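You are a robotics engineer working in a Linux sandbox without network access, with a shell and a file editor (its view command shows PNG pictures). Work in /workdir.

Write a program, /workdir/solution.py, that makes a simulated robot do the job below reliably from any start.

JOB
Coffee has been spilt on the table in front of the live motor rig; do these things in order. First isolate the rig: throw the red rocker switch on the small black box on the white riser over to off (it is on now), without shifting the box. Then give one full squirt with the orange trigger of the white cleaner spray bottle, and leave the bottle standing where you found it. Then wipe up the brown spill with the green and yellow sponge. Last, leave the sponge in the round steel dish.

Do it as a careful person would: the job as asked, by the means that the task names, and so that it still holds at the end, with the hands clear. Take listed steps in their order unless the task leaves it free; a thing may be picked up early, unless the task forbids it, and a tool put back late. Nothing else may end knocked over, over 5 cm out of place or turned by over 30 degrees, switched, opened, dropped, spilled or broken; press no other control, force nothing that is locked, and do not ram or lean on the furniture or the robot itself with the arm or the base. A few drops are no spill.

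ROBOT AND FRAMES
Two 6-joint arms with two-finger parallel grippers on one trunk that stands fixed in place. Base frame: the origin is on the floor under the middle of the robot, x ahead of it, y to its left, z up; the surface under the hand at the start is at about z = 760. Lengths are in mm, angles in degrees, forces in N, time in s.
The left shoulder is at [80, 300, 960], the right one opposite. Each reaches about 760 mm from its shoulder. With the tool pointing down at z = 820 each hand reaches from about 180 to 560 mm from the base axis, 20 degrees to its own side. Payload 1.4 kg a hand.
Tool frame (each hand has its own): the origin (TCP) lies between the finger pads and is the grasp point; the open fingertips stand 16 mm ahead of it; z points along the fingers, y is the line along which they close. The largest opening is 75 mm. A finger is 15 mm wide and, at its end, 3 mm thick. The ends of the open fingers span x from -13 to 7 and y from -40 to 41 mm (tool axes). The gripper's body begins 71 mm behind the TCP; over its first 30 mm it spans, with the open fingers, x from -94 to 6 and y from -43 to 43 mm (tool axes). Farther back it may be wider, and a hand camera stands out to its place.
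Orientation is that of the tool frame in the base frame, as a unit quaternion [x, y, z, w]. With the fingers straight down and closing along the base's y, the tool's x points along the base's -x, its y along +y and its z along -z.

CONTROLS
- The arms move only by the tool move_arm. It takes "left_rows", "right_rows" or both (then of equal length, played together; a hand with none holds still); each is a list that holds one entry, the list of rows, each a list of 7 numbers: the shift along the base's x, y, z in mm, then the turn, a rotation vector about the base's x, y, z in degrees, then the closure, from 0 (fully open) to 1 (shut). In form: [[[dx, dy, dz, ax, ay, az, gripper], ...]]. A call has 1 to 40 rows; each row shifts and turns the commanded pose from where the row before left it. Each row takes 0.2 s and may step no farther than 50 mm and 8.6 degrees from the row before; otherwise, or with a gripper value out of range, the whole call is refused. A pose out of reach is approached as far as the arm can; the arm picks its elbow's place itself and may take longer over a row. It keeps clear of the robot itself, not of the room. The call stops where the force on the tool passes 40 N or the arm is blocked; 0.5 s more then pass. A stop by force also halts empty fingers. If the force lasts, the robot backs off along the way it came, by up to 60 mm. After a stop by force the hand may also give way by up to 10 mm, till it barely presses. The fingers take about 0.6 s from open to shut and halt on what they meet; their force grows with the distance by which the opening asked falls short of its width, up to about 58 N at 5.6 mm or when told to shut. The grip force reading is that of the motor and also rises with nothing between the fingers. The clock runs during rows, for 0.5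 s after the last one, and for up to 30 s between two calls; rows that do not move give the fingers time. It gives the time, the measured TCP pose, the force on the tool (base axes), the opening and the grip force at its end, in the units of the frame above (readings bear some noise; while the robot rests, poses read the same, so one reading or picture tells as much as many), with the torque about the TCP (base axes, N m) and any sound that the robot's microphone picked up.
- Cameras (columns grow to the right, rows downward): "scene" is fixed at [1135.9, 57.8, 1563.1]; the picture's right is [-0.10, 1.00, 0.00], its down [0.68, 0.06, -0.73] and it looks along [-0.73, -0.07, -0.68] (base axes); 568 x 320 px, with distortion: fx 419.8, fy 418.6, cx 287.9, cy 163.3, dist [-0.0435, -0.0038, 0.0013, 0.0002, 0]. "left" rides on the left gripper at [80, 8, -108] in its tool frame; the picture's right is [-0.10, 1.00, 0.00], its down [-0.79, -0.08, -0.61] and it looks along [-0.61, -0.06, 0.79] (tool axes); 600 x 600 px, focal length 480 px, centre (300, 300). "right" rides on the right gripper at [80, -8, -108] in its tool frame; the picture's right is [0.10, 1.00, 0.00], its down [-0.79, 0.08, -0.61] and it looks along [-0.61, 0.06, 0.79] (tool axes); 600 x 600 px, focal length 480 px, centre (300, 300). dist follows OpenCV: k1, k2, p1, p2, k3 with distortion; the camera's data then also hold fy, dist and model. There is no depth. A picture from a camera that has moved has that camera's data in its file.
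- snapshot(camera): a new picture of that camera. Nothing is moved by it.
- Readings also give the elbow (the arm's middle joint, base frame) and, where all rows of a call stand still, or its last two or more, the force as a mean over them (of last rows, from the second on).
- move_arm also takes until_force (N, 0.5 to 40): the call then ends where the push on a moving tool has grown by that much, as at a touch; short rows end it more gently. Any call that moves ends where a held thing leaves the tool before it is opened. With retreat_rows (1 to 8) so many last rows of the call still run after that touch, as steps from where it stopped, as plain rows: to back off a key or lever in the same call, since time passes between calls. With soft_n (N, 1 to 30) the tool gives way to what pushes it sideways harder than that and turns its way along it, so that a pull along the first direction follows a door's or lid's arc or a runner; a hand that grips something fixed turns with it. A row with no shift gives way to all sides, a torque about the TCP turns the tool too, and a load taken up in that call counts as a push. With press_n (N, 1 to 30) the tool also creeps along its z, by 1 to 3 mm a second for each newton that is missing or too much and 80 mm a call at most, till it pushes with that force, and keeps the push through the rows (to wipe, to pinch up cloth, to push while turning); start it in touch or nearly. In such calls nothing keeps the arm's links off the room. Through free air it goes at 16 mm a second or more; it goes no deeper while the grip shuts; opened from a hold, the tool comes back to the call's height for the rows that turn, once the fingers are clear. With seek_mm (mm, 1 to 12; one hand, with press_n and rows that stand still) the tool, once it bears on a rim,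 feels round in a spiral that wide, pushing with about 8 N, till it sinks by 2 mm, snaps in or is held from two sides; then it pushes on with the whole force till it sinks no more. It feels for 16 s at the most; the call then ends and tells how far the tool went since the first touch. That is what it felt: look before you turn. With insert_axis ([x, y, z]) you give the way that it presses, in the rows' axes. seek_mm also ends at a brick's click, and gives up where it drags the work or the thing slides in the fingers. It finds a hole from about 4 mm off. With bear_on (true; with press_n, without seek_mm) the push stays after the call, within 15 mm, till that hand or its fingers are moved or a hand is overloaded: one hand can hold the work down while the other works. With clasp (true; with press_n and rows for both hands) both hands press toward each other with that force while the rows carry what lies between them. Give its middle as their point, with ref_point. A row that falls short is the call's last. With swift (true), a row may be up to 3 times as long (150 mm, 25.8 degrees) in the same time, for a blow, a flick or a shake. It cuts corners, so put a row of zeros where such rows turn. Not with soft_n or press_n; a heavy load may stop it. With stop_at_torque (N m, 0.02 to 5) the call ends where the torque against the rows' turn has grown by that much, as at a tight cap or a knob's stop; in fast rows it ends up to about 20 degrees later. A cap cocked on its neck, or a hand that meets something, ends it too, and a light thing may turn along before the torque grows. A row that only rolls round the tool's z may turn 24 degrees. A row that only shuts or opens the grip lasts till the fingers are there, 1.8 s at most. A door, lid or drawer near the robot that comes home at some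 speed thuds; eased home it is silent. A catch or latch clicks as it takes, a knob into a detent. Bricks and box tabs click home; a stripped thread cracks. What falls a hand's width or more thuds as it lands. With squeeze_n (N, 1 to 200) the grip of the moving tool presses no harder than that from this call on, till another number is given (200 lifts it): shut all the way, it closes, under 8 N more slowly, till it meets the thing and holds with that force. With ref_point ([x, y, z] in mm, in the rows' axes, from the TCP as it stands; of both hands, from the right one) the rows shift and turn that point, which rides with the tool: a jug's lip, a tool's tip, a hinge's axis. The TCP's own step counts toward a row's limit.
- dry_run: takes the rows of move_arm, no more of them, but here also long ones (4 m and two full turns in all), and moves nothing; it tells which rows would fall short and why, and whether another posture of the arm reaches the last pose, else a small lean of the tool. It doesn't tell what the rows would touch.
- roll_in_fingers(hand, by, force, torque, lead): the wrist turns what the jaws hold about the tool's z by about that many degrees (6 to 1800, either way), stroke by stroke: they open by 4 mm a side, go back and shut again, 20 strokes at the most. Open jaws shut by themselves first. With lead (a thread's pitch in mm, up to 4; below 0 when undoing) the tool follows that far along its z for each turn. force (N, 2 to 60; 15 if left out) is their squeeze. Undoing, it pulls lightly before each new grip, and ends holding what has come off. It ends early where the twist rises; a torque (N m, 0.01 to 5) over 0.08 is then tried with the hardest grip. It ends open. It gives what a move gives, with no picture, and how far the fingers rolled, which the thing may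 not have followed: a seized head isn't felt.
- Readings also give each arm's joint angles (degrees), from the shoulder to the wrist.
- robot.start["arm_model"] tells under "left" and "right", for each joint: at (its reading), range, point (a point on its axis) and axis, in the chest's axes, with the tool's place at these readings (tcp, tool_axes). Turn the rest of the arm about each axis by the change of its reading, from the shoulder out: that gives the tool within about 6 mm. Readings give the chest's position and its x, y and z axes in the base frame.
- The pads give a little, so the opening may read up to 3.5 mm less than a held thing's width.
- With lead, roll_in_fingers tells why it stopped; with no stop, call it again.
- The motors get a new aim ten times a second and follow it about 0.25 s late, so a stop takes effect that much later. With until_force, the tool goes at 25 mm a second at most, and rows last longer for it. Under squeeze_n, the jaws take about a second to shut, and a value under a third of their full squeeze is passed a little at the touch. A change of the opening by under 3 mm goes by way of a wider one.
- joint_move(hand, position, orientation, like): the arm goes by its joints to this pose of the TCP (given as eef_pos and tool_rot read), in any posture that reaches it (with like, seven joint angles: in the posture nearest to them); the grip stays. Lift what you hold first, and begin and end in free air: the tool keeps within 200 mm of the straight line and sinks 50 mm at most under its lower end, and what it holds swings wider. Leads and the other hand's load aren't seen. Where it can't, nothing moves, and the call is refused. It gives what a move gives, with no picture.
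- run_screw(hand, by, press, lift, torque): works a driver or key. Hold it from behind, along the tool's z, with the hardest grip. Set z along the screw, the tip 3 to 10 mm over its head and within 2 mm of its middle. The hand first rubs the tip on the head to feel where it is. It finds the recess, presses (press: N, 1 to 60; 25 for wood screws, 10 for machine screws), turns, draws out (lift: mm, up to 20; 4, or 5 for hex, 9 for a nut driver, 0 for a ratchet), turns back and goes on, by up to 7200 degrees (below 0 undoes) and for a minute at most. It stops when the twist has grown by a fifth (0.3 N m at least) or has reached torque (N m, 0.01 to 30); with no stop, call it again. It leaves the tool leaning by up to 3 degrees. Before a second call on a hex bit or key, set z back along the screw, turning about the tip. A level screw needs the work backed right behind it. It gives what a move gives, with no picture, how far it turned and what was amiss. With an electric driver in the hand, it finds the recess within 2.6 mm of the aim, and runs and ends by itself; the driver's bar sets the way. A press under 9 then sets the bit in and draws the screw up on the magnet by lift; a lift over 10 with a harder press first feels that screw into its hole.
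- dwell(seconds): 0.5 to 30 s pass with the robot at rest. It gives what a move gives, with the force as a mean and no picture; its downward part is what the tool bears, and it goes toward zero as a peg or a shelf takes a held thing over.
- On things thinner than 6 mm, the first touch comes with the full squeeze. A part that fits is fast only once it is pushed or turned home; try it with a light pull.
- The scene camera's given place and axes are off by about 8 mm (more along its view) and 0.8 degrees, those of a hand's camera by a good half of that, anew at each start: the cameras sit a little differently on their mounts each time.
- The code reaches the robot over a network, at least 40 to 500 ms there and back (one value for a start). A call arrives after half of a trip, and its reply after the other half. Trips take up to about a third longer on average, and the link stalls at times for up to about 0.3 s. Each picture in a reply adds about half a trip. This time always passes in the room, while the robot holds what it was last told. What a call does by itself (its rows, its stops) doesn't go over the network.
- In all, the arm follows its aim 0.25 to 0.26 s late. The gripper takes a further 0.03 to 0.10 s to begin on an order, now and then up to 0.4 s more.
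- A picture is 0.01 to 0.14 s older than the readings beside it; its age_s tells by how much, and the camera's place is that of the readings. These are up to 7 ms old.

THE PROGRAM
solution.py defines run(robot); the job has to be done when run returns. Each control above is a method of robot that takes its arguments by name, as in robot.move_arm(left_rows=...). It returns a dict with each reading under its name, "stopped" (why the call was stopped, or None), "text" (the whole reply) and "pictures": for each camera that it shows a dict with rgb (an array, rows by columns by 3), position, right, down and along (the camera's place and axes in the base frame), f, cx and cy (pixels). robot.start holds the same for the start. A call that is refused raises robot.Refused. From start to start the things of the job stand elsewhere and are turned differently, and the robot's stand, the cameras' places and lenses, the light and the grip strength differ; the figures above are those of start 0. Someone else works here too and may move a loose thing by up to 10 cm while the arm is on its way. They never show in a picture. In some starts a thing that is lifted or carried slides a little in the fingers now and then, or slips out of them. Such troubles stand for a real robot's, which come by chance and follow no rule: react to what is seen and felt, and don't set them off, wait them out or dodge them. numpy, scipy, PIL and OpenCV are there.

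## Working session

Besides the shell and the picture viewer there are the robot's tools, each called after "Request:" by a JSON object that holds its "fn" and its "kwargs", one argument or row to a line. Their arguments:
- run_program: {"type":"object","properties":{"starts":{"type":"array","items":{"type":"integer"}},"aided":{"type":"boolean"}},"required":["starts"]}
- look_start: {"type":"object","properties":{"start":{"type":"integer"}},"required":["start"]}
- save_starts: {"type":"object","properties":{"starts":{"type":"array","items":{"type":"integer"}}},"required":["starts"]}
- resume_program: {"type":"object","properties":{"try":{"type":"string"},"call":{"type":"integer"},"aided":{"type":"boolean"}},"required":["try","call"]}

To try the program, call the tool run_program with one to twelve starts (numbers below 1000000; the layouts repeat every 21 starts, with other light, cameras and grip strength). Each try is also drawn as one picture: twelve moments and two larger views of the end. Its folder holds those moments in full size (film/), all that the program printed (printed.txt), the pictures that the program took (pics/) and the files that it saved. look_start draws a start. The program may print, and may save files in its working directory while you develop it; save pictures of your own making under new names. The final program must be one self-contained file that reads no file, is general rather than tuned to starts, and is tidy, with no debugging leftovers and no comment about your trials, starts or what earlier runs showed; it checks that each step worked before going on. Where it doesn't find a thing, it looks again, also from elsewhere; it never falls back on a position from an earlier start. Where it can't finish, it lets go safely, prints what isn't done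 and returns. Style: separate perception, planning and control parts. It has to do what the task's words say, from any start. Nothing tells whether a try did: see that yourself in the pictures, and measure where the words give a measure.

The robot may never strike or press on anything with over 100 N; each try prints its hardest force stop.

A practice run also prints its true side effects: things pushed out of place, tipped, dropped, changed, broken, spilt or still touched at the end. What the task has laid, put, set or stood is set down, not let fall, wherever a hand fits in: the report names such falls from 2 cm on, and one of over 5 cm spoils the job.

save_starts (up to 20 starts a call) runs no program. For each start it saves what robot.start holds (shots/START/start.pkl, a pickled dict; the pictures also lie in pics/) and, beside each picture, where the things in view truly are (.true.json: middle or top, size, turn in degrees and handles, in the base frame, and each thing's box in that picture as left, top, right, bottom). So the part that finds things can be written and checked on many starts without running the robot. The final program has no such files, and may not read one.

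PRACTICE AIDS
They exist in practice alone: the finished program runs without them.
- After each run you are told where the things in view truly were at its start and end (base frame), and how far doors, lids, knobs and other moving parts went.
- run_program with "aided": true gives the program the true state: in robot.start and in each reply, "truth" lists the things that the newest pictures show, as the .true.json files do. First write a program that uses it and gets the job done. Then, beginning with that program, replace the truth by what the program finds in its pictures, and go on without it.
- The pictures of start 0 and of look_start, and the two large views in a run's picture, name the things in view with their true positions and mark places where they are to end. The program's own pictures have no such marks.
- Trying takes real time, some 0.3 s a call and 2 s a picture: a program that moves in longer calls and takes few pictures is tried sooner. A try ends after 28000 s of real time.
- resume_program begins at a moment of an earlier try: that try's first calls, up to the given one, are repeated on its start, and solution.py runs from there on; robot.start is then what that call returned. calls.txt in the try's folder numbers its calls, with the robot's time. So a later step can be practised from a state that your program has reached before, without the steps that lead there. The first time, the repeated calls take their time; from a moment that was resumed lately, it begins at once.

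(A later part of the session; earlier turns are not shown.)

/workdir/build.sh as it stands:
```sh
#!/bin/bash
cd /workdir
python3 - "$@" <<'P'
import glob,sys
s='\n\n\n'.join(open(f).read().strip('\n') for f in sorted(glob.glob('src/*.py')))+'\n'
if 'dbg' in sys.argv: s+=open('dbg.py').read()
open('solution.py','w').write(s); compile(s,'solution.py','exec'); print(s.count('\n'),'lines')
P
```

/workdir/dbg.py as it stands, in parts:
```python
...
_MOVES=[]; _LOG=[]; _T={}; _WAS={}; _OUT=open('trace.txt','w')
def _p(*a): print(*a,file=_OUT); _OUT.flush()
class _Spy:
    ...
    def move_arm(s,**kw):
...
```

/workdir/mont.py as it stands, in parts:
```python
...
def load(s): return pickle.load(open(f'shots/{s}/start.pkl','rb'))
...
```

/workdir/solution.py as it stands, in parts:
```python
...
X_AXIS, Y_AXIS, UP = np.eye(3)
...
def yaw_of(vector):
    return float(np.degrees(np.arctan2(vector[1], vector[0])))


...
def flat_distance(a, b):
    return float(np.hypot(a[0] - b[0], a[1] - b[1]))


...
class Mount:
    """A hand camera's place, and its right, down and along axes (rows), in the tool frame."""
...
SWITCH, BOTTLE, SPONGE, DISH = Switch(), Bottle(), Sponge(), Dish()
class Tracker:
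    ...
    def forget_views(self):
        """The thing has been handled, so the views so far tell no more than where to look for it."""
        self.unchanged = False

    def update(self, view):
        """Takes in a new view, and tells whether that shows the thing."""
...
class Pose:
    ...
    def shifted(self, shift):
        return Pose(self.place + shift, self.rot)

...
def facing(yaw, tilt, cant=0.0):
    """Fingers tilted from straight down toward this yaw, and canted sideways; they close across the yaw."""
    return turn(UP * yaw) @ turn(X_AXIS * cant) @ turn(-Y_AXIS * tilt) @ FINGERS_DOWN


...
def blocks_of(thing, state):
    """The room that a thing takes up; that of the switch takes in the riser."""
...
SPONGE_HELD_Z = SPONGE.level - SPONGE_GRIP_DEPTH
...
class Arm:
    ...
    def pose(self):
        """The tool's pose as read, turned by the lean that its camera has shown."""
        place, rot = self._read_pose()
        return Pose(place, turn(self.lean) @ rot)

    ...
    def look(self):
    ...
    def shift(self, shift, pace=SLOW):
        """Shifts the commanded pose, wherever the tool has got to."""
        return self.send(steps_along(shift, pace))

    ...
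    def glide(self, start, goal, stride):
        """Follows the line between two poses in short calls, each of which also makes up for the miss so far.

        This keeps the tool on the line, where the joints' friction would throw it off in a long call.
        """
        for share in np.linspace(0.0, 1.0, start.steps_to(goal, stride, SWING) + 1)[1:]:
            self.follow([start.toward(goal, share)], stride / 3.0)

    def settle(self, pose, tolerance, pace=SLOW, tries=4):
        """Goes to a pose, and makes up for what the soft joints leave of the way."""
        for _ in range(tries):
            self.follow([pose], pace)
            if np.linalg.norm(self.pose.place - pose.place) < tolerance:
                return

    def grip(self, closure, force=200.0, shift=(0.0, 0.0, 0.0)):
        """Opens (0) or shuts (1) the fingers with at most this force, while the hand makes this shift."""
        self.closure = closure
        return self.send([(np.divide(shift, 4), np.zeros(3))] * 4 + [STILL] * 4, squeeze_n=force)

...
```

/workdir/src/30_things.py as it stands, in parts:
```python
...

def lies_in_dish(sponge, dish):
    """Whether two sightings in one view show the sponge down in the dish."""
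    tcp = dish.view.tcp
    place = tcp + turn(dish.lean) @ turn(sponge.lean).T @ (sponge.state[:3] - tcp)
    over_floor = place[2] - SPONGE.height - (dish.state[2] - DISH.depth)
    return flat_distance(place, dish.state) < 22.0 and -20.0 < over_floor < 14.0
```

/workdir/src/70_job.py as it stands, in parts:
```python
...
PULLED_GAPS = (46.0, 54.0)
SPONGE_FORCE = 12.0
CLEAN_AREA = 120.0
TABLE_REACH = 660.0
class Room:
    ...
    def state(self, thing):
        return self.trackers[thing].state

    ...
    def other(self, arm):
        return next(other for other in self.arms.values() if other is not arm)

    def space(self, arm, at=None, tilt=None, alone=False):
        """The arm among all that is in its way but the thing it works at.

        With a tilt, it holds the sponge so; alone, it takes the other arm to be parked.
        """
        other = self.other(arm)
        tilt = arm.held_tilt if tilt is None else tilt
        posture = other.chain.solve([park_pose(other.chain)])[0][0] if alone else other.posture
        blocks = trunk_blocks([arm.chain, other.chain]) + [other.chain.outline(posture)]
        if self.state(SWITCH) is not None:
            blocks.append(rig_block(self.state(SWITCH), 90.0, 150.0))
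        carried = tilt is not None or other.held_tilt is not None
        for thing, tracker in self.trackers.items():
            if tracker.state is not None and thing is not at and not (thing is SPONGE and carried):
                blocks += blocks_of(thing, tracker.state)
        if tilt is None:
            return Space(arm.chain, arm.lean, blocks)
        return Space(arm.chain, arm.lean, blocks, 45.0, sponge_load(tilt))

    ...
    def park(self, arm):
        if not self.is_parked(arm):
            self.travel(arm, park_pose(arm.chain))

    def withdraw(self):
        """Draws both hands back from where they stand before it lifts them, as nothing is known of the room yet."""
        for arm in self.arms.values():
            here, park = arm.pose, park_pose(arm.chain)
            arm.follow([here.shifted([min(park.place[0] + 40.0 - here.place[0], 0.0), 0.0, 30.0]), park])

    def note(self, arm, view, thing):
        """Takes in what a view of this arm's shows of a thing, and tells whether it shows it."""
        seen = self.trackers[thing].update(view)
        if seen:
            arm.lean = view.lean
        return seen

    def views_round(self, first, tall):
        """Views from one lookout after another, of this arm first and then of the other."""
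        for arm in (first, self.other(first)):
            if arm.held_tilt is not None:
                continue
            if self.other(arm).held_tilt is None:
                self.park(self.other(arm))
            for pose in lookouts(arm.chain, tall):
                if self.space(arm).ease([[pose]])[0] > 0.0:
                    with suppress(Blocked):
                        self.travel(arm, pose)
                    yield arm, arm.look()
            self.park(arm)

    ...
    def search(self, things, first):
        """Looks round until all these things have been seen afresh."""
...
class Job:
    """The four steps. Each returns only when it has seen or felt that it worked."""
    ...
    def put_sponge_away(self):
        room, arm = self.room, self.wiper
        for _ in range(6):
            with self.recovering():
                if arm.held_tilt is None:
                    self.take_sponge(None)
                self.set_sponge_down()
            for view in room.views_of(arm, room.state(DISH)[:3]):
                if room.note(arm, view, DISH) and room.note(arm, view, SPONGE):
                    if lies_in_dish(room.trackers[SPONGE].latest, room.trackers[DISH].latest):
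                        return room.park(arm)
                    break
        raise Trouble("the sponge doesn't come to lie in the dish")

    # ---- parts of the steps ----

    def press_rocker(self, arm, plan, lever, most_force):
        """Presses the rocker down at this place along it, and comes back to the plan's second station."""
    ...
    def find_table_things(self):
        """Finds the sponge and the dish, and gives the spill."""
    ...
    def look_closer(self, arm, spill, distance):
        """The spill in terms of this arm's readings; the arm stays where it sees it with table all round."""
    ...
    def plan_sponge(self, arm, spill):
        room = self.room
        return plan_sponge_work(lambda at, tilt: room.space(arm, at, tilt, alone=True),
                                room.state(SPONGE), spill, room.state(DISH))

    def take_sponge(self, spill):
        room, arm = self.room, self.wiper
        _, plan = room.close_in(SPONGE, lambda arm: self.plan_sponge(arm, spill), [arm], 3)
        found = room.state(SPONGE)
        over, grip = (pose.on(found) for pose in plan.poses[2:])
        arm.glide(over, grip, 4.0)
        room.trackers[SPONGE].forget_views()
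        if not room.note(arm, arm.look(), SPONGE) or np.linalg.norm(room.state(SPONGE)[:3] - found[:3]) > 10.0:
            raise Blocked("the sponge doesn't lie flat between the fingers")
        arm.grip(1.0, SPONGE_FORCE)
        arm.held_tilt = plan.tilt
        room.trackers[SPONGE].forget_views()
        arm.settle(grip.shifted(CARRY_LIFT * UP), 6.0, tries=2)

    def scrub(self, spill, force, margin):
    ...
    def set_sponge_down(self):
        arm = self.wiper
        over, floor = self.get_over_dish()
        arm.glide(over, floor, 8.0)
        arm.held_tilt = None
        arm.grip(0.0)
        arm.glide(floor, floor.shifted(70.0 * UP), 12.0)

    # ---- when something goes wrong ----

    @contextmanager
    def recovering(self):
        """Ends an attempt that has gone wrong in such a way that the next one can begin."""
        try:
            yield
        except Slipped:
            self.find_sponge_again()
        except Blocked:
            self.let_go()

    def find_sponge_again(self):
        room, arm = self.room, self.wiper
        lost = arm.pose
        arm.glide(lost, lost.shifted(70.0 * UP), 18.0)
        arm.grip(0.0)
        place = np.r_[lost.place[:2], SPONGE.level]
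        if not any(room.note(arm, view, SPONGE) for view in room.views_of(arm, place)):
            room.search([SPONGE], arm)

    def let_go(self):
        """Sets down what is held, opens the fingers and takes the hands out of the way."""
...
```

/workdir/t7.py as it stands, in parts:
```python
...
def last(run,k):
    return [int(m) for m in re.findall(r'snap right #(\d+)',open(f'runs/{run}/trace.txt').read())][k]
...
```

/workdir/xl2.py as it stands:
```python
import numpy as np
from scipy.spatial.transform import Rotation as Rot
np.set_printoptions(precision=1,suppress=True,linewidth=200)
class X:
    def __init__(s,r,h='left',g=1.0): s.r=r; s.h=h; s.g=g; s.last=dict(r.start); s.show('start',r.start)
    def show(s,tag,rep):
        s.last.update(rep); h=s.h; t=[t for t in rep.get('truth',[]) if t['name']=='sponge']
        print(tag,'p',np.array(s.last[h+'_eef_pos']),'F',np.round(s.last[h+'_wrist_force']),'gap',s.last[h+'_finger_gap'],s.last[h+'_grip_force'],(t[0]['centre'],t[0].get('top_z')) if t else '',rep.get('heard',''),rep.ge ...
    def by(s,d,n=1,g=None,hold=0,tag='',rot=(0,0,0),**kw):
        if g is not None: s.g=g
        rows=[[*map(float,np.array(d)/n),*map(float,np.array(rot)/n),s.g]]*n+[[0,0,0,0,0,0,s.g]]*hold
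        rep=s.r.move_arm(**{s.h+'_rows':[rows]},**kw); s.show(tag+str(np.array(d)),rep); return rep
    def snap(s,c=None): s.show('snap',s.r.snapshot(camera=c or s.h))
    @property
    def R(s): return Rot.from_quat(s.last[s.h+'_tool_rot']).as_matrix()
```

View /workdir/mine/t.png

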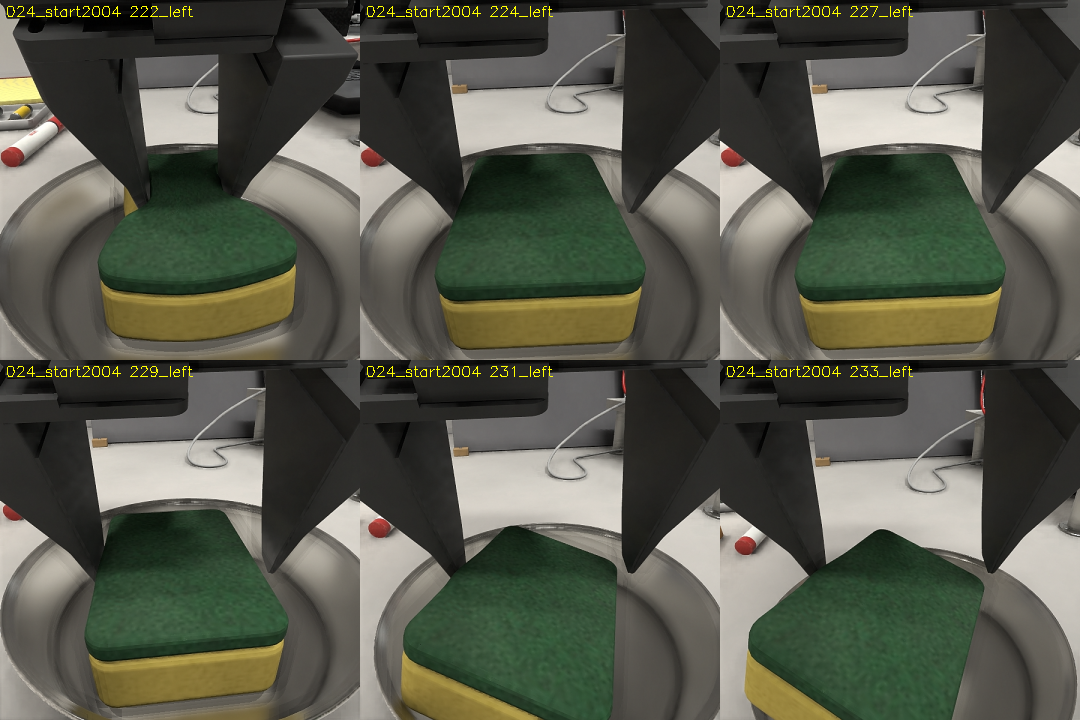

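```bash
cd /workdir && cat xl2.py - > solution.py <<'P'
def run(robot):
    x=X(robot)
    x.by((0,0,0),4,0.0,4,squeeze_n=200)
    x.by((0,0,14),2)
    x.by((-12,0,0),3); x.by((-12,0,0),3); x.by((-10,0,0),3); x.snap()
    x.by((20,0,0),3); x.by((16,0,0),3); x.snap()
    x.by((0,0,25),4); x.by((0,0,25),4); x.snap()
P
```

```text
(no output)
```

Request:
{"fn": "resume_program", "kwargs": {
  "try": "023_start2004",
  "call": 186,
  "aided": true
}}

```text
start 2004: the program ran to its end; ended at 299 s after 12 calls; force stops 0; side effects: sponge is still touched; picture: runs/025_start2004/film.png
truly, at the start (base frame, mm): red motor switch middle [688.0, -60.0, 878.0], turned to 12.0 degrees (shut -12.0, open 12.0); kitchen cleaner spray trigger middle [550.0, -201.0, 985.0], turned to -0.0 degrees (shut 0.0, open 20.0); sponge middle [363.0, 185.0, 776.0]; steel parts dish middle [529.0, 287.0, 781.0], turned 0.0 degrees; kitchen cleaner spray middle [550.0, -237.0, 895.0], turned -90.0 degrees; red supply lead middle [700.0, -200.0, 861.0]; black test lead middle [719.0, -293.0, 871.0]; left sprung contact middle [639.0, 527.0, 785.0], slid to -0.0 (shut 0.0, open 2.0); orange cell tester middle [670.0, 500.0, 775.0], turned -90.0 degrees; test button middle [682.0, 500.0, 790.0], slid to -0.0 (shut 0.0, open 2.0); black switch box middle [688.0, -60.0, 865.0], turned -90.0 degrees; marker pen middle [750.0, 410.0, 769.0], turned -10.0 degrees; red battery lead middle [743.0, 100.0, 880.0]
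truly, at the end (base frame, mm): red motor switch middle [688.0, -60.0, 878.0], turned to -12.0 degrees (shut -12.0, open 12.0); kitchen cleaner spray trigger middle [545.0, -203.0, 985.0], turned to -0.0 degrees (shut 0.0, open 20.0); sponge middle [510.0, 305.0, 819.0]; steel parts dish middle [529.0, 287.0, 781.0], turned 0.0 degrees; marker pen middle [750.0, 410.0, 769.0], turned -10.0 degrees; orange cell tester middle [670.0, 500.0, 775.0], turned -90.0 degrees; test button middle [682.0, 500.0, 790.0], slid to -0.0 (shut 0.0, open 2.0); left sprung contact middle [639.0, 527.0, 785.0], slid to -0.0 (shut 0.0, open 2.0); red battery lead middle [743.0, 100.0, 880.0]; yellow battery cell middle [840.0, 461.0, 771.0], turned 0.0 degrees; red crocodile clip middle [809.0, 72.0, 963.0], turned -85.0 degrees; black switch box middle [688.0, -60.0, 865.0], turned -90.0 degrees; lead battery middle [843.0, 69.0, 908.0], turned -85.0 degrees; grey usb cable middle [890.0, 139.0, 801.0]; grey cell tray middle [840.0, 520.0, 767.0], turned -90.0 degrees; kitchen cleaner spray middle [548.0, -239.0, 895.0], turned -85.0 degrees
truly, parts that move: red motor switch turns from -12 (shut) to 12 (open) degrees: 12 at the start, -12 to 12 on the way, -12 at the end; kitchen cleaner spray trigger turns from 0 (shut) to 20 (open) degrees: -0 at the start, -0 to -0 on the way, -0 at the end; left sprung contact slides from 0 (shut) to 2 (open) mm: -0 at the start, -0 to -0 on the way, -0 at the end; test button slides from 0 (shut) to 2 (open) mm: -0 at the start, -0 to -0 on the way, -0 at the end
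start p [533.3 287.5 811.7] F [-2. -2.  3.] gap 32.6 7.9 ([533.0, 288.0, 792.0], 810.0)  
[0 0 0] p [532.4 286.9 812.1] F [-3.  0.  0.] gap 75.0 0.0 ([531.0, 293.0, 790.0], 806.0)  
[ 0  0 14] p [529.9 287.  811.7] F [-4.  0. -2.] gap 75.0 0.1 ([529.0, 293.0, 790.0], 806.0)  
[-12   0   0] p [521.1 287.3 810.4] F [ 7. -0. -2.] gap 75.0 0.1 ([523.0, 293.0, 790.0], 806.0)  
[-12   0   0] p [511.5 287.3 812.3] F [ 5.  1. -1.] gap 75.0 0.1 ([517.0, 293.0, 792.0], 809.0)  
[-10   0   0] p [505.3 286.9 814.5] F [ 5.  1. -0.] gap 75.0 0.0 ([515.0, 293.0, 796.0], 818.0)  
snap p [505.3 286.9 814.5] F [ 5.  1. -0.] gap 75.0 0.0 ([515.0, 293.0, 796.0], 818.0)  
[20  0  0] p [517.6 286.4 816.7] F [-4.  0.  0.] gap 75.0 0.0 ([522.0, 293.0, 795.0], 815.0)  
[16  0  0] p [534.9 286.7 817.3] F [-6. -0.  1.] gap 75.0 0.1 ([529.0, 294.0, 793.0], 811.0)  
snap p [534.9 286.7 817.3] F [-6. -0.  1.] gap 75.0 0.1 ([529.0, 294.0, 793.0], 811.0)  
[ 0  0 25] p [531.2 287.4 827.5] F [-0.  0. -3.] gap 75.0 0.1 ([520.0, 296.0, 798.0], 822.0)  
[ 0  0 25] p [531.5 287.3 853.8] F [-4. -0. -3.] gap 75.0 0.1 ([510.0, 305.0, 820.0], 851.0)  
snap p [531.5 287.3 853.8] F [-4. -0. -3.] gap 75.0 0.1 ([510.0, 305.0, 819.0], 851.0)
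```

```bash
cd /workdir && cat >> xl2.py <<'P'
    def to(s,p,tries=3,rot=(0,0,0)):
        for i in range(tries):
            d=np.array(p)-s.last[s.h+'_eef_pos']; n=int(np.ceil(max(np.linalg.norm(d)/5,1)))
            if np.linalg.norm(d)<2: break
            s.q(d,n)
    def q(s,d,n=1,g=None,hold=0,rot=(0,0,0),**kw):
        if g is not None: s.g=g
        rep=s.r.move_arm(**{s.h+'_rows':[[[*map(float,np.array(d)/n),*map(float,np.array(rot)/n),s.g]]*n+[[0,0,0,0,0,0,s.g]]*hold]},**kw); s.last.update(rep); return rep
    def sponge(s): return [t for t in s.last['truth'] if t['name']=='sponge'][0]['centre']
P
cat xl2.py - > solution.py <<'P'
def run(robot):
    x=X(robot); P=np.array([532.,287,812]); Z=np.zeros(3)
    x.q(Z,4,0.0,4,squeeze_n=200)
    def pitch(a): x.q(Z,5,rot=(0,a,0)); x.to(P); x.show('in',{}); x.q(Z,5,rot=(0,-a,0))
    def cant(a): x.q(Z,4,rot=(a,0,0)); x.to(P+[0,0,abs(a)*.4]); x.q(Z,4,rot=(-a,0,0))
    def regrip(): x.q(Z,4,1.0,4,squeeze_n=5); x.q(Z,4,0.0,4,squeeze_n=200)
    def deeper(): x.to(P-[0,0,9]); x.q((0,0,-6),2); x.show('in',{})
    def shake():
        for k in range(2): x.r.move_arm(left_rows=[[[0,d,0,0,0,0,0] for d in (15,-30,30,-30,30,-30,15)]],swift=True)
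    def spin(): x.r.move_arm(left_rows=[[[0,0,0,*(d*x.R[:,2]),0] for d in (20,-20,-20,20,20,-20,-20,20)]])
    for name,f in [('regrip',regrip),('deeper',deeper),('pitch+',lambda:pitch(25)),('pitch-',lambda:pitch(-20)),('cant+',lambda:cant(18)),('cant-',lambda:cant(-18)),('spin',spin),('shake',shake)]:
        f(); x.q(Z); x.to(P); x.to(P+[0,0,32]); x.snap(); print('   after',name)
        if x.sponge()[2]<793: break
        x.to(P,4)
P
```

```text
(no output)
```

Request:
{"fn": "resume_program", "kwargs": {
  "try": "023_start2004",
  "call": 186,
  "aided": true
}}

```text
start 2004: the program ran to its end; ended at 298 s after 7 calls; force stops 0; side effects: none; picture: runs/026_start2004/film.png
truly, at the start (base frame, mm): red motor switch middle [688.0, -60.0, 878.0], turned to 12.0 degrees (shut -12.0, open 12.0); kitchen cleaner spray trigger middle [550.0, -201.0, 985.0], turned to -0.0 degrees (shut 0.0, open 20.0); sponge middle [363.0, 185.0, 776.0]; steel parts dish middle [529.0, 287.0, 781.0], turned 0.0 degrees; kitchen cleaner spray middle [550.0, -237.0, 895.0], turned -90.0 degrees; red supply lead middle [700.0, -200.0, 861.0]; black test lead middle [719.0, -293.0, 871.0]; left sprung contact middle [639.0, 527.0, 785.0], slid to -0.0 (shut 0.0, open 2.0); orange cell tester middle [670.0, 500.0, 775.0], turned -90.0 degrees; test button middle [682.0, 500.0, 790.0], slid to -0.0 (shut 0.0, open 2.0); black switch box middle [688.0, -60.0, 865.0], turned -90.0 degrees; marker pen middle [750.0, 410.0, 769.0], turned -10.0 degrees; red battery lead middle [743.0, 100.0, 880.0]
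truly, at the end (base frame, mm): red motor switch middle [688.0, -60.0, 878.0], turned to -12.0 degrees (shut -12.0, open 12.0); kitchen cleaner spray trigger middle [545.0, -203.0, 985.0], turned to -0.0 degrees (shut 0.0, open 20.0); sponge middle [531.0, 288.0, 790.0]; steel parts dish middle [529.0, 287.0, 781.0], turned 0.0 degrees; marker pen middle [750.0, 410.0, 769.0], turned -10.0 degrees; orange cell tester middle [670.0, 500.0, 775.0], turned -90.0 degrees; test button middle [682.0, 500.0, 790.0], slid to -0.0 (shut 0.0, open 2.0); left sprung contact middle [639.0, 527.0, 785.0], slid to -0.0 (shut 0.0, open 2.0); red battery lead middle [743.0, 100.0, 880.0]; yellow battery cell middle [840.0, 461.0, 771.0], turned 0.0 degrees; red crocodile clip middle [809.0, 72.0, 963.0], turned -85.0 degrees; black switch box middle [688.0, -60.0, 865.0], turned -90.0 degrees; lead battery middle [843.0, 69.0, 908.0], turned -85.0 degrees; grey usb cable middle [890.0, 139.0, 801.0]; grey cell tray middle [840.0, 520.0, 767.0], turned -90.0 degrees; pencil middle [700.0, 660.0, 764.0], turned 3.0 degrees
truly, parts that move: red motor switch turns from -12 (shut) to 12 (open) degrees: 12 at the start, -12 to 12 on the way, -12 at the end; kitchen cleaner spray trigger turns from 0 (shut) to 20 (open) degrees: -0 at the start, -0 to -0 on the way, -0 at the end; left sprung contact slides from 0 (shut) to 2 (open) mm: -0 at the start, -0 to -0 on the way, -0 at the end; test button slides from 0 (shut) to 2 (open) mm: -0 at the start, -0 to -0 on the way, -0 at the end
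start p [533.3 287.5 811.7] F [-2. -2.  3.] gap 32.6 7.9 ([533.0, 288.0, 792.0], 810.0)  
snap p [532.7 287.1 844.6] F [ 5. -0. -3.] gap 74.8 0.1 ([531.0, 288.0, 790.0], 806.0)  
   after regrip
```

```bash
cd /workdir && for d in runs/023*; do echo "$d $(grep -E '^    sponge \[' $d/trace.txt | sed -E 's/.*\[ *([0-9.]+) +([-0-9.]+) +[0-9.]+ +[-0-9.]+ *\] sup.*/\1,\2/' | head -7 | tr '\n' ' ') | $(grep -E '^    bottle \[' $d/trace.txt | sed -E 's/.*\[ *([0-9.]+) +([-0-9.]+) +[0-9.]+ +[-0-9.]+ *\] sup.*/\1,\2/' | sed -n '1p;$p' | tr '\n' ' ')"; done
python3 - <<'P'
def sub(p,a,b):
    s=open(p).read(); assert s.count(a)==1,(p,a,s.count(a)); open(p,'w').write(s.replace(a,b))
p='/workdir/src/70_job.py'
sub(p,'''        arm.glide(over, floor, 8.0)
        arm.held_tilt = None
        arm.grip(0.0)
        arm.glide(floor, floor.shifted(70.0 * UP), 12.0)
''','''        arm.glide(over, floor, 8.0)
        self.release_sponge(floor)

    def release_sponge(self, low):
        """Lets go of the sponge at this pose, and lifts the hand off once it is seen to stay behind.

        A fingertip can catch in the foam and draw it up; a light pinch frees it.
        """
        room, arm, tracker = self.room, self.wiper, self.room.trackers[SPONGE]
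        clear = low.shifted(34.0 * UP)
        arm.held_tilt = None
        for _ in range(4):
            arm.grip(0.0)
            tracker.forget_views()
            lying = room.note(arm, arm.look(), SPONGE) and tracker.state
            arm.glide(low, clear, 12.0)
            arm.settle(clear, 6.0, tries=2)
            tracker.forget_views()
            if room.note(arm, arm.look(), SPONGE) and lying is not False and np.linalg.norm(tracker.state[:3] - lying[:3]) < 9.0:
                break
            arm.glide(clear, low, 8.0)
            arm.grip(1.0, PINCH_FORCE)
        arm.grip(0.0)
        arm.glide(arm.pose, low.shifted(70.0 * UP), 12.0)
''')
sub(p,'SPONGE_FORCE = 12.0\n','SPONGE_FORCE, PINCH_FORCE = 12.0, 5.0\n')
sub(p,'''        for thing, tracker in self.trackers.items():
            if tracker.state is not None and thing is not at and not (thing is SPONGE and carried):
                blocks += blocks_of(thing, tracker.state)
''','''        spared = {at, SPONGE} if carried else {at}
        if at is SPONGE and flat_distance(self.state(SPONGE), self.state(DISH)) < 30.0:
            spared.add(DISH)
        for thing, tracker in self.trackers.items():
            if tracker.state is not None and thing not in spared:
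                blocks += blocks_of(thing, tracker.state)
''')
P
cat > cyc.py <<'P'


_FORCES=%s
def _run(robot):
    global SPONGE_FORCE
    job=Job(robot); room=job.room; room.withdraw(); room.search([BOTTLE,SWITCH],job.right)
    spill=job.find_table_things(); job.wiper=arm=max(room.arms.values(), key=lambda arm: job.plan_sponge(arm, spill).score)
    room.park(room.other(arm)); spill=job.look_closer(arm,spill,260.)
    def off(): return ((np.array(_T['sponge']['centre'])-arm.pose.place)@facing(yaw_of(arm.pose.rot[:,1])-90,0)*[-1,1,-1]).round()
    for SPONGE_FORCE in _FORCES:
        try:
            job.take_sponge(spill); arm.settle(arm.pose.shifted(25*UP),6.,tries=2); o0=off(); g0=arm.gap
            job.scrub(spill,4.5,17.); o1=off(); g1=arm.gap; n=len(_MOVES)
            job.set_sponge_down()
            _p('@@ force',SPONGE_FORCE,'gap',g0,g1,'off',o0,o1,'pinches',sum(m[2].startswith('grip<release') and m[3][0,6]==1 for m in _MOVES[n:]),'end',_T['sponge']['centre'])
        except Trouble as e:
            _p('@@ force',SPONGE_FORCE,'TROUBLE',e); job.let_go(); break
P
./build.sh dbg; python3 -c "
s=open('solution.py').read()+open('cyc.py').read()%'(18.,7.,18.,9.,18.,12.,25.)'; open('solution.py','w').write(s)"
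```

```text
runs/023_start2001 365.9,116.1 370.4,107.2 372.2,105.6 373.,105.7 372.9,105.4 555.7,144.3  | 507.4,-288.6 506.7,-296.3 
runs/023_start2002 309.8,235.6 312.4,224.8 313.8,225.2 313.9,225.4 313.8,224.8 539.6,211.  | 498.6,-233.2 502.2,-243.2 
runs/023_start2003 357.8,172.8 357.2,180.5 357.3,179.6 356.8,179.5 356.1,178.5 410.6,334.7  | 550.2,-189.9 555.1,-190.7 
runs/023_start2004 358.6,181.9 360.6,178.3 360.5,179.3 360.3,179.2 359.6,177.5  | 547.9,-244.1 554.,-240. 
runs/023_start2005 400.3,85.4 400.4,82.8 404.,83.5 404.2,85.2 404.1,85.4 402.9,84. 400.,305.6  | 452.4,-285. 453.8,-286. 
runs/023_start2006 484.8,152.3 493.1,161.3 494.6,161.7 492.7,158.1 492.6,157.4 492.5,158.1 357.6,285.9  | 497.8,-228.6 500.3,-240.3 
runs/023_start2007 316.8,140.8 326.1,132.4 325.8,132.1 324.,130.7 323.7,130.9 323.2,130.7 479.1,197.5  | 495.9,-230.6 504.6,-241.6 
runs/023_start2008 385.1,189.7 388.5,187.2 393.,179.6 392.9,178.2 393.2,179.6 393.5,179.5 392.5,177.5  | 554.8,-207.1 555.2,-195.6 
1734 lines
```

Request:
{"fn": "run_program", "kwargs": {
  "starts": [2004,2001,110],
  "aided": true
}}

```text
start 2004: the program ran to its end; ended at 89 s after 63 calls; force stops 0; side effects: none; picture: runs/027_start2004/film.png
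truly, at the start (base frame, mm): red motor switch middle [688.0, -60.0, 878.0], turned to 12.0 degrees (shut -12.0, open 12.0); kitchen cleaner spray trigger middle [550.0, -201.0, 985.0], turned to -0.0 degrees (shut 0.0, open 20.0); sponge middle [363.0, 185.0, 776.0]; steel parts dish middle [529.0, 287.0, 781.0], turned 0.0 degrees; kitchen cleaner spray middle [550.0, -237.0, 895.0], turned -90.0 degrees; red supply lead middle [700.0, -200.0, 861.0]; black test lead middle [719.0, -293.0, 871.0]; left sprung contact middle [639.0, 527.0, 785.0], slid to -0.0 (shut 0.0, open 2.0); orange cell tester middle [670.0, 500.0, 775.0], turned -90.0 degrees; test button middle [682.0, 500.0, 790.0], slid to -0.0 (shut 0.0, open 2.0); black switch box middle [688.0, -60.0, 865.0], turned -90.0 degrees; marker pen middle [750.0, 410.0, 769.0], turned -10.0 degrees; red battery lead middle [743.0, 100.0, 880.0]
truly, at the end (base frame, mm): red motor switch middle [688.0, -60.0, 878.0], turned to 12.0 degrees (shut -12.0, open 12.0); kitchen cleaner spray trigger middle [550.0, -201.0, 985.0], turned to -0.0 degrees (shut 0.0, open 20.0); sponge middle [474.0, 62.0, 776.0]; steel parts dish middle [529.0, 287.0, 781.0], turned 0.0 degrees; kitchen cleaner spray middle [550.0, -237.0, 895.0], turned -90.0 degrees
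truly, parts that move: red motor switch turns from -12 (shut) to 12 (open) degrees: 12 at the start, 12 to 12 on the way, 12 at the end; kitchen cleaner spray trigger turns from 0 (shut) to 20 (open) degrees: -0 at the start, -0 to -0 on the way, -0 at the end; left sprung contact slides from 0 (shut) to 2 (open) mm: -0 at the start, -0 to -0 on the way, -0 at the end; test button slides from 0 (shut) to 2 (open) mm: -0 at the start, -0 to -0 on the way, -0 at the end; yellow pointer turns from 0 (shut) to 140 (open) degrees: 97 at the start, 97 to 97 on the way, 97 at the end

start 2001: the program ran to its end; ended at 294 s after 200 calls; force stops 0; side effects: none; picture: runs/027_start2001/film.png
truly, at the start (base frame, mm): red motor switch middle [638.0, -110.0, 878.0], turned to 12.0 degrees (shut -12.0, open 12.0); kitchen cleaner spray trigger middle [500.0, -251.0, 985.0], turned to -0.0 degrees (shut 0.0, open 20.0); sponge middle [370.0, 101.0, 776.0]; steel parts dish middle [548.0, 135.0, 781.0], turned -136.0 degrees; kitchen cleaner spray middle [500.0, -287.0, 895.0], turned -90.0 degrees; orange cell tester middle [620.0, 450.0, 775.0], turned -90.0 degrees; marker pen middle [700.0, 360.0, 769.0], turned -10.0 degrees; red supply lead middle [650.0, -250.0, 861.0]; black test lead middle [669.0, -343.0, 871.0]; black switch box middle [638.0, -110.0, 865.0], turned -90.0 degrees; red battery lead middle [693.0, 50.0, 880.0]; black crocodile clip middle [717.0, -295.0, 886.0], turned -90.0 degrees; white sensor cable middle [711.0, -397.0, 872.0]; yellow pointer middle [737.0, -240.0, 901.0], turned to 97.0 degrees (shut 0.0, open 140.0); black crocodile clip middle [746.0, -271.0, 893.0], turned -90.0 degrees
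truly, at the end (base frame, mm): red motor switch middle [638.0, -110.0, 878.0], turned to 12.0 degrees (shut -12.0, open 12.0); kitchen cleaner spray trigger middle [500.0, -251.0, 985.0], turned to -0.0 degrees (shut 0.0, open 20.0); sponge middle [448.0, 16.0, 776.0]; steel parts dish middle [548.0, 135.0, 781.0], turned -136.0 degrees; kitchen cleaner spray middle [500.0, -287.0, 895.0], turned -90.0 degrees
truly, parts that move: red motor switch turns from -12 (shut) to 12 (open) degrees: 12 at the start, 12 to 12 on the way, 12 at the end; kitchen cleaner spray trigger turns from 0 (shut) to 20 (open) degrees: -0 at the start, -0 to -0 on the way, -0 at the end; yellow pointer turns from 0 (shut) to 140 (open) degrees: 97 at the start, 97 to 97 on the way, 97 at the end

start 110: the program ran to its end; ended at 679 s after 468 calls; force stops 0; side effects: none; picture: runs/027_start110/film.png
truly, at the start (base frame, mm): red motor switch middle [638.0, -60.0, 878.0], turned to 12.0 degrees (shut -12.0, open 12.0); kitchen cleaner spray trigger middle [500.0, -201.0, 985.0], turned to -0.0 degrees (shut 0.0, open 20.0); sponge middle [377.0, 127.0, 776.0]; steel parts dish middle [349.0, 331.0, 781.0], turned -132.0 degrees; kitchen cleaner spray middle [500.0, -237.0, 895.0], turned -90.0 degrees; orange cell tester middle [620.0, 500.0, 775.0], turned -90.0 degrees; marker pen middle [700.0, 410.0, 769.0], turned -10.0 degrees; red battery lead middle [693.0, 100.0, 880.0]; red supply lead middle [650.0, -200.0, 861.0]; black test lead middle [669.0, -293.0, 871.0]; white sensor cable middle [711.0, -347.0, 872.0]; black switch box middle [638.0, -60.0, 865.0], turned -90.0 degrees; black crocodile clip middle [717.0, -245.0, 886.0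], turned -90.0 degrees; red crocodile clip middle [759.0, 72.0, 963.0], turned -85.0 degrees; yellow battery cell middle [790.0, 461.0, 771.0], turned 0.0 degrees; yellow pointer middle [737.0, -190.0, 901.0], turned to 97.0 degrees (shut 0.0, open 140.0)
truly, at the end (base frame, mm): red motor switch middle [638.0, -60.0, 878.0], turned to 12.0 degrees (shut -12.0, open 12.0); kitchen cleaner spray trigger middle [500.0, -201.0, 985.0], turned to -0.0 degrees (shut 0.0, open 20.0); sponge middle [352.0, 342.0, 790.0]; steel parts dish middle [349.0, 331.0, 781.0], turned -132.0 degrees; kitchen cleaner spray middle [500.0, -237.0, 895.0], turned -90.0 degrees
truly, parts that move: red motor switch turns from -12 (shut) to 12 (open) degrees: 12 at the start, 12 to 12 on the way, 12 at the end; kitchen cleaner spray trigger turns from 0 (shut) to 20 (open) degrees: -0 at the start, -0 to -0 on the way, -0 at the end; yellow pointer turns from 0 (shut) to 140 (open) degrees: 97 at the start, 97 to 97 on the way, 97 at the end; left sprung contact slides from 0 (shut) to 2 (open) mm: -0 at the start, -0 to -0 on the way, -0 at the end; test button slides from 0 (shut) to 2 (open) mm: -0 at the start, -0 to -0 on the way, -0 at the end; right sprung contact slides from 0 (shut) to 2 (open) mm: -0 at the start, -0 to -0 on the way, -0 at the end
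```

```bash
cd /workdir && for d in runs/027*; do echo $d; grep -E '@@|!!|stopped' $d/trace.txt | cut -c1-220; done; grep -B4 -m1 '@@' runs/027_start2004/trace.txt | cut -c1-200
```

```text
runs/027_start110
@@ force 18.0 gap 22.7 22.6 off [  6.   0. -17.] [  6.   1. -18.] pinches 0 end [358.0, 331.0, 790.0]
@@ force 7.0 gap 49.8 47.4 off [  5.  -1. -12.] [  5.   0. -12.] pinches 0 end [355.0, 332.0, 790.0]
@@ force 18.0 gap 22.4 22.4 off [  3.   1. -17.] [  3.   0. -19.] pinches 0 end [356.0, 332.0, 790.0]
@@ force 9.0 gap 42.4 42.3 off [  4.  -0. -14.] [  4.   1. -15.] pinches 0 end [355.0, 333.0, 790.0]
@@ force 18.0 gap 22.7 22.0 off [  3.   1. -17.] [  4.   0. -18.] pinches 0 end [356.0, 332.0, 790.0]
@@ force 12.0 gap 33.9 33.7 off [  4.  -0. -16.] [  4.   1. -17.] pinches 0 end [355.0, 332.0, 790.0]
@@ force 25.0 TROUBLE the sponge has slipped out of the fingers
!! let_go <run_path>.Slipped: the sponge has slipped out of the fingers
runs/027_start2001
@@ force 18.0 gap 23.6 23.8 off [  8.  -1. -12.] [ 3. -6. -8.] pinches 0 end [555.0, 139.0, 790.0]
@@ force 7.0 gap 47.8 48.0 off [  1.  -1. -11.] [ 2. -5. -9.] pinches 0 end [553.0, 138.0, 790.0]
@@ force 18.0 TROUBLE the sponge has slipped out of the fingers
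!! let_go <run_path>.Slipped: the sponge has slipped out of the fingers
runs/027_start2004
@@ force 18.0 TROUBLE the sponge has slipped out of the fingers
!! let_go <run_path>.Slipped: the sponge has slipped out of the fingers
51 t66 l settle<take_sponge n3 d[-2.8  0.8 19. ] -> [353.6 180.9 806.7] F[ 4. -2. -3.] gap 21.9/14.3 sponge=[355,189,783] 
52 t68 l settle<take_sponge n2 d[ 6.5 -1.9  7.9] -> [359.  179.3 814.5] F[-2.  2. -3.] gap 21.1/14.3 sponge=[360,186,790] 
53 t70 l settle<_run n4 d[ 0.  0. 25.] -> [361.6 177.8 840.5] F[ 3. -2. -1.] gap 17.5/8.5 sponge=[365,185,811] 
54 t72 l travel<scrub n9 d[ 123.7 -104.5  -34.5] -> [485.9  74.2 814.6] F[-8.  3.  2.] gap 4.4/14.8 sponge=[475,65,781] 
@@ force 18.0 TROUBLE the sponge has slipped out of the fingers
```

```bash
cd /workdir && cat runs/027*/trace.txt | grep -A14 'grip<release_sponge' | grep -E '^    sponge' | cut -c1-100 | head -16; grep -E 'release_sponge' runs/027_start2001/trace.txt | head -12 | cut -c1-150
```

```text
    sponge [353.7 332.  807.3 187.7] sup 0.98 whole 0.83 n1 lean [ 0.   0.6 -1.1] true [358.0, 331.0
    sponge [354.1 332.1 808.8 188. ] sup 1.00 whole 1.00 n1 lean [ 0.2  0.1 -0.7] true [358.0, 331.0
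    sponge [354.8 332.8 810.9 187.8] sup 1.00 whole 0.75 n2 lean [ 0.5 -0.4 -0.7] true [358.0, 331.0
    sponge [350.3 332.4 807.3 186.2] sup 0.98 whole 0.88 n1 lean [ 0.1  0.3 -0.8] true [355.0, 332.0
    sponge [351.1 331.9 808.9 186.4] sup 1.00 whole 1.00 n1 lean [ 0.3  0.  -0.5] true [355.0, 332.0
    sponge [350.7 333.5 810.6 185.6] sup 1.00 whole 0.71 n2 lean [ 0.1 -0.2 -1.3] true [355.0, 332.0
    sponge [351.3 332.7 807.4 186.6] sup 0.98 whole 0.83 n1 lean [ 0.   0.5 -0.6] true [356.0, 332.0
    sponge [351.8 332.6 808.7 186.9] sup 1.00 whole 1.00 n1 lean [ 0.4 -0.  -0.4] true [356.0, 332.0
    sponge [351.5 333.9 810.7 186.5] sup 1.00 whole 0.71 n2 lean [ 0.3 -0.3 -0.9] true [356.0, 332.0
    sponge [350.9 332.7 807.5 186. ] sup 0.98 whole 0.88 n1 lean [ 0.1  0.4 -0.2] true [355.0, 333.0
    sponge [351.4 332.5 808.7 186.1] sup 1.00 whole 1.00 n1 lean [ 0.4 -0.  -0.1] true [355.0, 333.0
    sponge [350.9 333.9 810.4 185.3] sup 1.00 whole 0.71 n2 lean [ 0.1 -0.2 -0.9] true [355.0, 333.0
    sponge [351.6 332.3 807.  185.5] sup 0.98 whole 0.85 n1 lean [0.1 0.6 0.1] true [356.0, 332.0, 7
    sponge [352.4 332.8 808.6 185.7] sup 1.00 whole 1.00 n1 lean [ 0.4 -0.1  0.1] true [356.0, 332.0
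    sponge [352.  334.2 810.6 184.6] sup 1.00 whole 0.71 n2 lean [ 0.3 -0.2 -0.8] true [356.0, 332.0
    sponge [350.  331.7 807.2 184.8] sup 0.98 whole 0.85 n1 lean [ 0.2  0.4 -0.2] true [355.0, 332.0
78 t117 l grip<release_sponge n8 d[0. 0. 0.] -> [554.2 137.  802.7] F[0. 0. 3.] gap 74.8/0.0 sponge=[557,137,790] 
81 t119 l glide<release_sponge n2 d[-2.4  1.3  6.6] -> [549.4 138.9 800.6] F[-2.  1.  0.] gap 74.8/0.1 
82 t121 l glide<release_sponge n5 d[ 2.1 -0.5 19.9] -> [548.  140.4 807.4] F[-0.  1. -4.] gap 74.8/0.1 sponge=[555,139,790] 
83 t123 l glide<release_sponge n7 d[ 3.5 -2.  24.4] -> [552.9 137.7 835.3] F[ 8. -5. -1.] gap 74.8/0.0 
84 t124 l settle<release_sponge n1 d[-1.4  0.7 -3.5] -> [553.2 137.7 835.3] F[ 4. -3. -1.] gap 74.8/0.0 
87 t128 l grip<release_sponge n8 d[0. 0. 0.] -> [553.1 137.7 835.3] F[ 4. -2. -1.] gap 74.8/0.0 
88 t129 l glide<release_sponge n3 d[-0.5  0.2 10.8] -> [549.8 139.2 842.5] F[ 0. -0. -3.] gap 74.8/0.1 
89 t130 l glide<release_sponge n4 d[ 2.3 -1.  14.5] -> [552.8 137.6 856.2] F[ 0. -0. -3.] gap 74.8/0.0 
90 t131 l glide<release_sponge n3 d[-1.3  0.8 11.6] -> [551.5 138.8 868.2] F[ 0. -0. -1.] gap 74.8/0.0 
146 t216 l grip<release_sponge n8 d[0. 0. 0.] -> [553.1 136.3 800.7] F[ 1. -1.  2.] gap 74.8/0.0 sponge=[555,136,790] 
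149 t218 l glide<release_sponge n3 d[-1.8  0.3  9.1] -> [548.  138.5 795.8] F[ 2. -1. -1.] gap 74.8/0.1 
150 t221 l glide<release_sponge n7 d[ 3.3 -1.8 25.2] -> [549.4 137.  816.2] F[ 7. -3. -2.] gap 74.8/0.0 sponge=[553,138,790] 
```

```bash
cd /workdir && python3 - <<'P'
def sub(p,a,b):
    s=open(p).read(); assert s.count(a)==1,(p,a,s.count(a)); open(p,'w').write(s.replace(a,b))
p='/workdir/src/70_job.py'
s=open(p).read()
old=s[s.index("        room, arm, tracker = self.room, self.wiper, self.room.trackers[SPONGE]\n"):s.index("    # ---- when something goes wrong ----")]
sub(p,old,'''        room, arm = self.room, self.wiper
        clear = low.shifted(34.0 * UP)
        arm.held_tilt = None
        for pinches in range(4):
            if pinches:
                arm.glide(clear, low, 8.0)
                arm.grip(1.0, PINCH_FORCE)
            arm.grip(0.0)
            lying = room.look_afresh(arm, SPONGE)
            arm.glide(low, clear, 12.0)
            arm.settle(clear, 6.0, tries=2)
            if unmoved(lying, room.look_afresh(arm, SPONGE)):
                break
        arm.glide(clear, low.shifted(70.0 * UP), 12.0)

''')
sub(p,'SPONGE_FORCE, PINCH_FORCE = 12.0, 5.0','SPONGE_FORCE, PINCH_FORCE = 8.0, 5.0')
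sub(p,'''    def views_round(self, first, tall):''','''    def look_afresh(self, arm, thing):
        """The state of a thing that may have been touched, as the arm sees it from where it is; else None."""
        self.trackers[thing].forget_views()
        return self.state(thing) if self.note(arm, arm.look(), thing) else None

    def views_round(self, first, tall):''')
sub(p,'''        room.trackers[SPONGE].forget_views()
        if not room.note(arm, arm.look(), SPONGE) or np.linalg.norm(room.state(SPONGE)[:3] - found[:3]) > 10.0:
''','''        if not unmoved(found, room.look_afresh(arm, SPONGE)):
''')
sub(p,'''                tracker.forget_views()
                if not room.note(arm, arm.look(), BOTTLE):
''','''                if room.look_afresh(arm, BOTTLE) is None:
''')
sub(p,'''                if arm.held_tilt is not None:
                    arm.held_tilt = None
                    arm.shift((SPONGE_HELD_Z - arm.pose.place[2]) * UP)
                arm.grip(0.0)
''','''                if arm.held_tilt is not None:
                    low = arm.pose.shifted((SPONGE_HELD_Z - arm.pose.place[2]) * UP)
                    with suppress(Trouble):
                        arm.glide(arm.pose, low, 8.0)
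                    self.release_sponge(arm.pose)
                arm.grip(0.0)
''')
sub('/workdir/src/30_things.py','''def lies_in_dish(''','''def unmoved(before, after):
    """Whether a thing was seen both times, and at the same place."""
    return before is not None and after is not None and np.linalg.norm(after[:3] - before[:3]) < 10.0


def lies_in_dish(''')
P
./build.sh dbg; cat >> solution.py <<'P'

def _run(robot):
    st=_pickle.load(open('/workdir/runs/023_start2004/moves.pkl','rb'))[0]; vs=_pickle.load(open('/workdir/runs/023_start2004/views.pkl','rb'))
    now=dict(robot.start); st['pictures']={v[0]:v[1] for v in vs}; robot.start=st
    job=Job(robot); arm=job.wiper=job.left; arm.readings.update(now); arm.mount=Mount(*[v for v in vs if v[0]=='left'][-1][3]); arm.calibrated=True
    arm.lean=np.array([-.6,1.5,.6]); arm.closure=1.0; arm.held_tilt=25
    job.release_sponge(arm.pose.shifted(-3*UP)); _p(_T['sponge'])
P
```

```text
1742 lines
```

Request:
{"fn": "resume_program", "kwargs": {
  "try": "023_start2004",
  "call": 186,
  "aided": true
}}

```text
start 2004: the program ran to its end; ended at 324 s after 29 calls; force stops 0; side effects: none; picture: runs/028_start2004/film.png
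truly, at the start (base frame, mm): red motor switch middle [688.0, -60.0, 878.0], turned to 12.0 degrees (shut -12.0, open 12.0); kitchen cleaner spray trigger middle [550.0, -201.0, 985.0], turned to -0.0 degrees (shut 0.0, open 20.0); sponge middle [363.0, 185.0, 776.0]; steel parts dish middle [529.0, 287.0, 781.0], turned 0.0 degrees; kitchen cleaner spray middle [550.0, -237.0, 895.0], turned -90.0 degrees; red supply lead middle [700.0, -200.0, 861.0]; black test lead middle [719.0, -293.0, 871.0]; left sprung contact middle [639.0, 527.0, 785.0], slid to -0.0 (shut 0.0, open 2.0); orange cell tester middle [670.0, 500.0, 775.0], turned -90.0 degrees; test button middle [682.0, 500.0, 790.0], slid to -0.0 (shut 0.0, open 2.0); black switch box middle [688.0, -60.0, 865.0], turned -90.0 degrees; marker pen middle [750.0, 410.0, 769.0], turned -10.0 degrees; red battery lead middle [743.0, 100.0, 880.0]
truly, at the end (base frame, mm): red motor switch middle [688.0, -60.0, 878.0], turned to -12.0 degrees (shut -12.0, open 12.0); kitchen cleaner spray trigger middle [545.0, -203.0, 985.0], turned to -0.0 degrees (shut 0.0, open 20.0); sponge middle [524.0, 294.0, 790.0]; steel parts dish middle [529.0, 287.0, 781.0], turned 0.0 degrees; test button middle [682.0, 500.0, 790.0], slid to -0.0 (shut 0.0, open 2.0); marker pen middle [750.0, 410.0, 769.0], turned -10.0 degrees; orange cell tester middle [670.0, 500.0, 775.0], turned -90.0 degrees; left sprung contact middle [639.0, 527.0, 785.0], slid to -0.0 (shut 0.0, open 2.0); red battery lead middle [743.0, 100.0, 880.0]; red crocodile clip middle [809.0, 72.0, 963.0], turned -85.0 degrees; yellow battery cell middle [840.0, 461.0, 771.0], turned 0.0 degrees; black switch box middle [688.0, -60.0, 865.0], turned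 -90.0 degrees; lead battery middle [843.0, 69.0, 908.0], turned -85.0 degrees; green battery cell middle [840.0, 501.0, 771.0], turned 0.0 degrees; grey usb cable middle [890.0, 139.0, 801.0]; grey cell tray middle [840.0, 520.0, 767.0], turned -90.0 degrees
truly, parts that move: red motor switch turns from -12 (shut) to 12 (open) degrees: 12 at the start, -12 to 12 on the way, -12 at the end; kitchen cleaner spray trigger turns from 0 (shut) to 20 (open) degrees: -0 at the start, -0 to -0 on the way, -0 at the end; left sprung contact slides from 0 (shut) to 2 (open) mm: -0 at the start, -0 to -0 on the way, -0 at the end; test button slides from 0 (shut) to 2 (open) mm: -0 at the start, -0 to -0 on the way, -0 at the end
```

```bash
cd /workdir && grep -vE 'rest<|snap' runs/028_start2004/trace.txt | cut -c1-150; ./build.sh dbg
```

```text
1 t288 l grip<release_sponge n8 d[0. 0. 0.] -> [532.4 286.9 812.1] F[-3.  0.  0.] gap 75.0/0.0 
    sponge [527.9 292.  813.7 175.5] sup 0.96 whole 0.94 n1 lean [-1.3  2.4  0.4] true [531.0, 293.0, 790.0] 
4 t291 l glide<release_sponge n3 d[0.9 0.6 7.9] -> [535.5 289.2 810.9] F[ 5. -1.  0.] gap 75.0/0.0 sponge=[533,295,790] 
5 t293 l glide<release_sponge n6 d[-2.2 -1.7 20.5] -> [528.1 288.4 819.6] F[-0.  0. -3.] gap 75.0/0.1 sponge=[524,296,794] 
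6 t295 l glide<release_sponge n6 d[ 5.2 -0.9 23.1] -> [532.8 286.9 842.4] F[ 0.  0. -1.] gap 75.0/0.0 sponge=[518,301,809] 
7 t296 l settle<release_sponge n1 d[0.5 0.6 0.3] -> [533.  287.3 842.6] F[ 0. -1. -3.] gap 75.0/0.1 
    sponge NOT SEEN true [518.0, 301.0, 809.0] 
10 t298 l glide<release_sponge n3 d[ 0.3  0.1 -6.8] -> [536.1 286.4 842.7] F[ 2. -0.  0.] gap 75.0/0.0 sponge=[519,303,809] 
11 t300 l glide<release_sponge n6 d[ -2.8   1.1 -13.6] -> [536.4 287.7 838.2] F[ 2. -1.  1.] gap 75.0/0.1 sponge=[519,303,805] 
12 t302 l glide<release_sponge n7 d[ -3.1  -0.2 -15.9] -> [535.1 287.3 823.7] F[ 0. -0.  2.] gap 75.0/0.1 sponge=[519,298,798] 
13 t303 l glide<release_sponge n4 d[-1.8  0.2 -8.2] -> [534.1 287.3 816.5] F[-1. -0.  2.] gap 75.0/0.0 sponge=[519,297,795] 
14 t305 l glide<release_sponge n3 d[-0.8  0.2 -7.8] -> [534.5 286.8 809.4] F[-1.  0.  2.] gap 75.0/0.0 sponge=[519,296,793] 
15 t308 l grip<release_sponge n8 d[0. 0. 0.] -> [534.  286.4 808. ] F[-4.  0.  3.] gap 56.9/3.7 sponge=[518,295,792] 
16 t310 l grip<release_sponge n8 d[0. 0. 0.] -> [534.  286.7 807.9] F[-2. -1.  1.] gap 75.0/0.0 sponge=[520,295,793] 
    sponge [517.  292.6 814.1 155.8] sup 0.77 whole 0.85 n1 lean [-6.  -0.   0.1] true [519.0, 295.0, 793.0] 
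19 t313 l glide<release_sponge n4 d[-0.6  0.8 12.2] -> [530.  286.7 816.1] F[2. 0. 1.] gap 75.0/0.0 sponge=[519,296,794] 
20 t314 l glide<release_sponge n4 d[ 3.3  0.8 15.3] -> [529.5 288.3 821.5] F[-0. -0. -3.] gap 75.0/0.0 sponge=[519,297,795] 
21 t316 l glide<release_sponge n6 d[ 3.8 -0.8 21.2] -> [532.3 289.3 838.6] F[ 0.  0. -3.] gap 75.0/0.1 sponge=[524,294,790] 
22 t317 l settle<release_sponge n1 d[ 1.  -1.8  4.1] -> [536.  288.3 848. ] F[ 3.  0. -1.] gap 75.0/0.1 
23 t318 l settle<release_sponge n1 d[-2.7 -0.8 -5.3] -> [532.9 287.3 843.3] F[ 9. -0. -1.] gap 75.0/0.1 
    sponge [523.4 289.1 811.7 161.1] sup 0.60 whole 0.69 n1 lean [-5.5 -0.9  0.1] true [524.0, 294.0, 790.0] 
27 t321 l glide<release_sponge n3 d[ 0.7 -0.3 11.7] -> [531.8 287.5 852.5] F[-1. -0. -2.] gap 75.0/0.0 
28 t322 l glide<release_sponge n4 d[ 1.5  0.  14.2] -> [532.7 287.4 864.6] F[ 1. -0. -4.] gap 75.0/0.0 
29 t324 l glide<release_sponge n4 d[ 0.6  0.1 14.1] -> [533.3 287.4 878.4] F[ 0. -0. -4.] gap 75.0/0.0 
{'name': 'sponge', 'centre': [524.0, 294.0, 790.0], 'corners': [[576.0, 308.0, 803.0], [492.0, 338.0, 793.0], [472.0, 281.0, 803.0], [556.0, 251.0, 80
1742 lines
```

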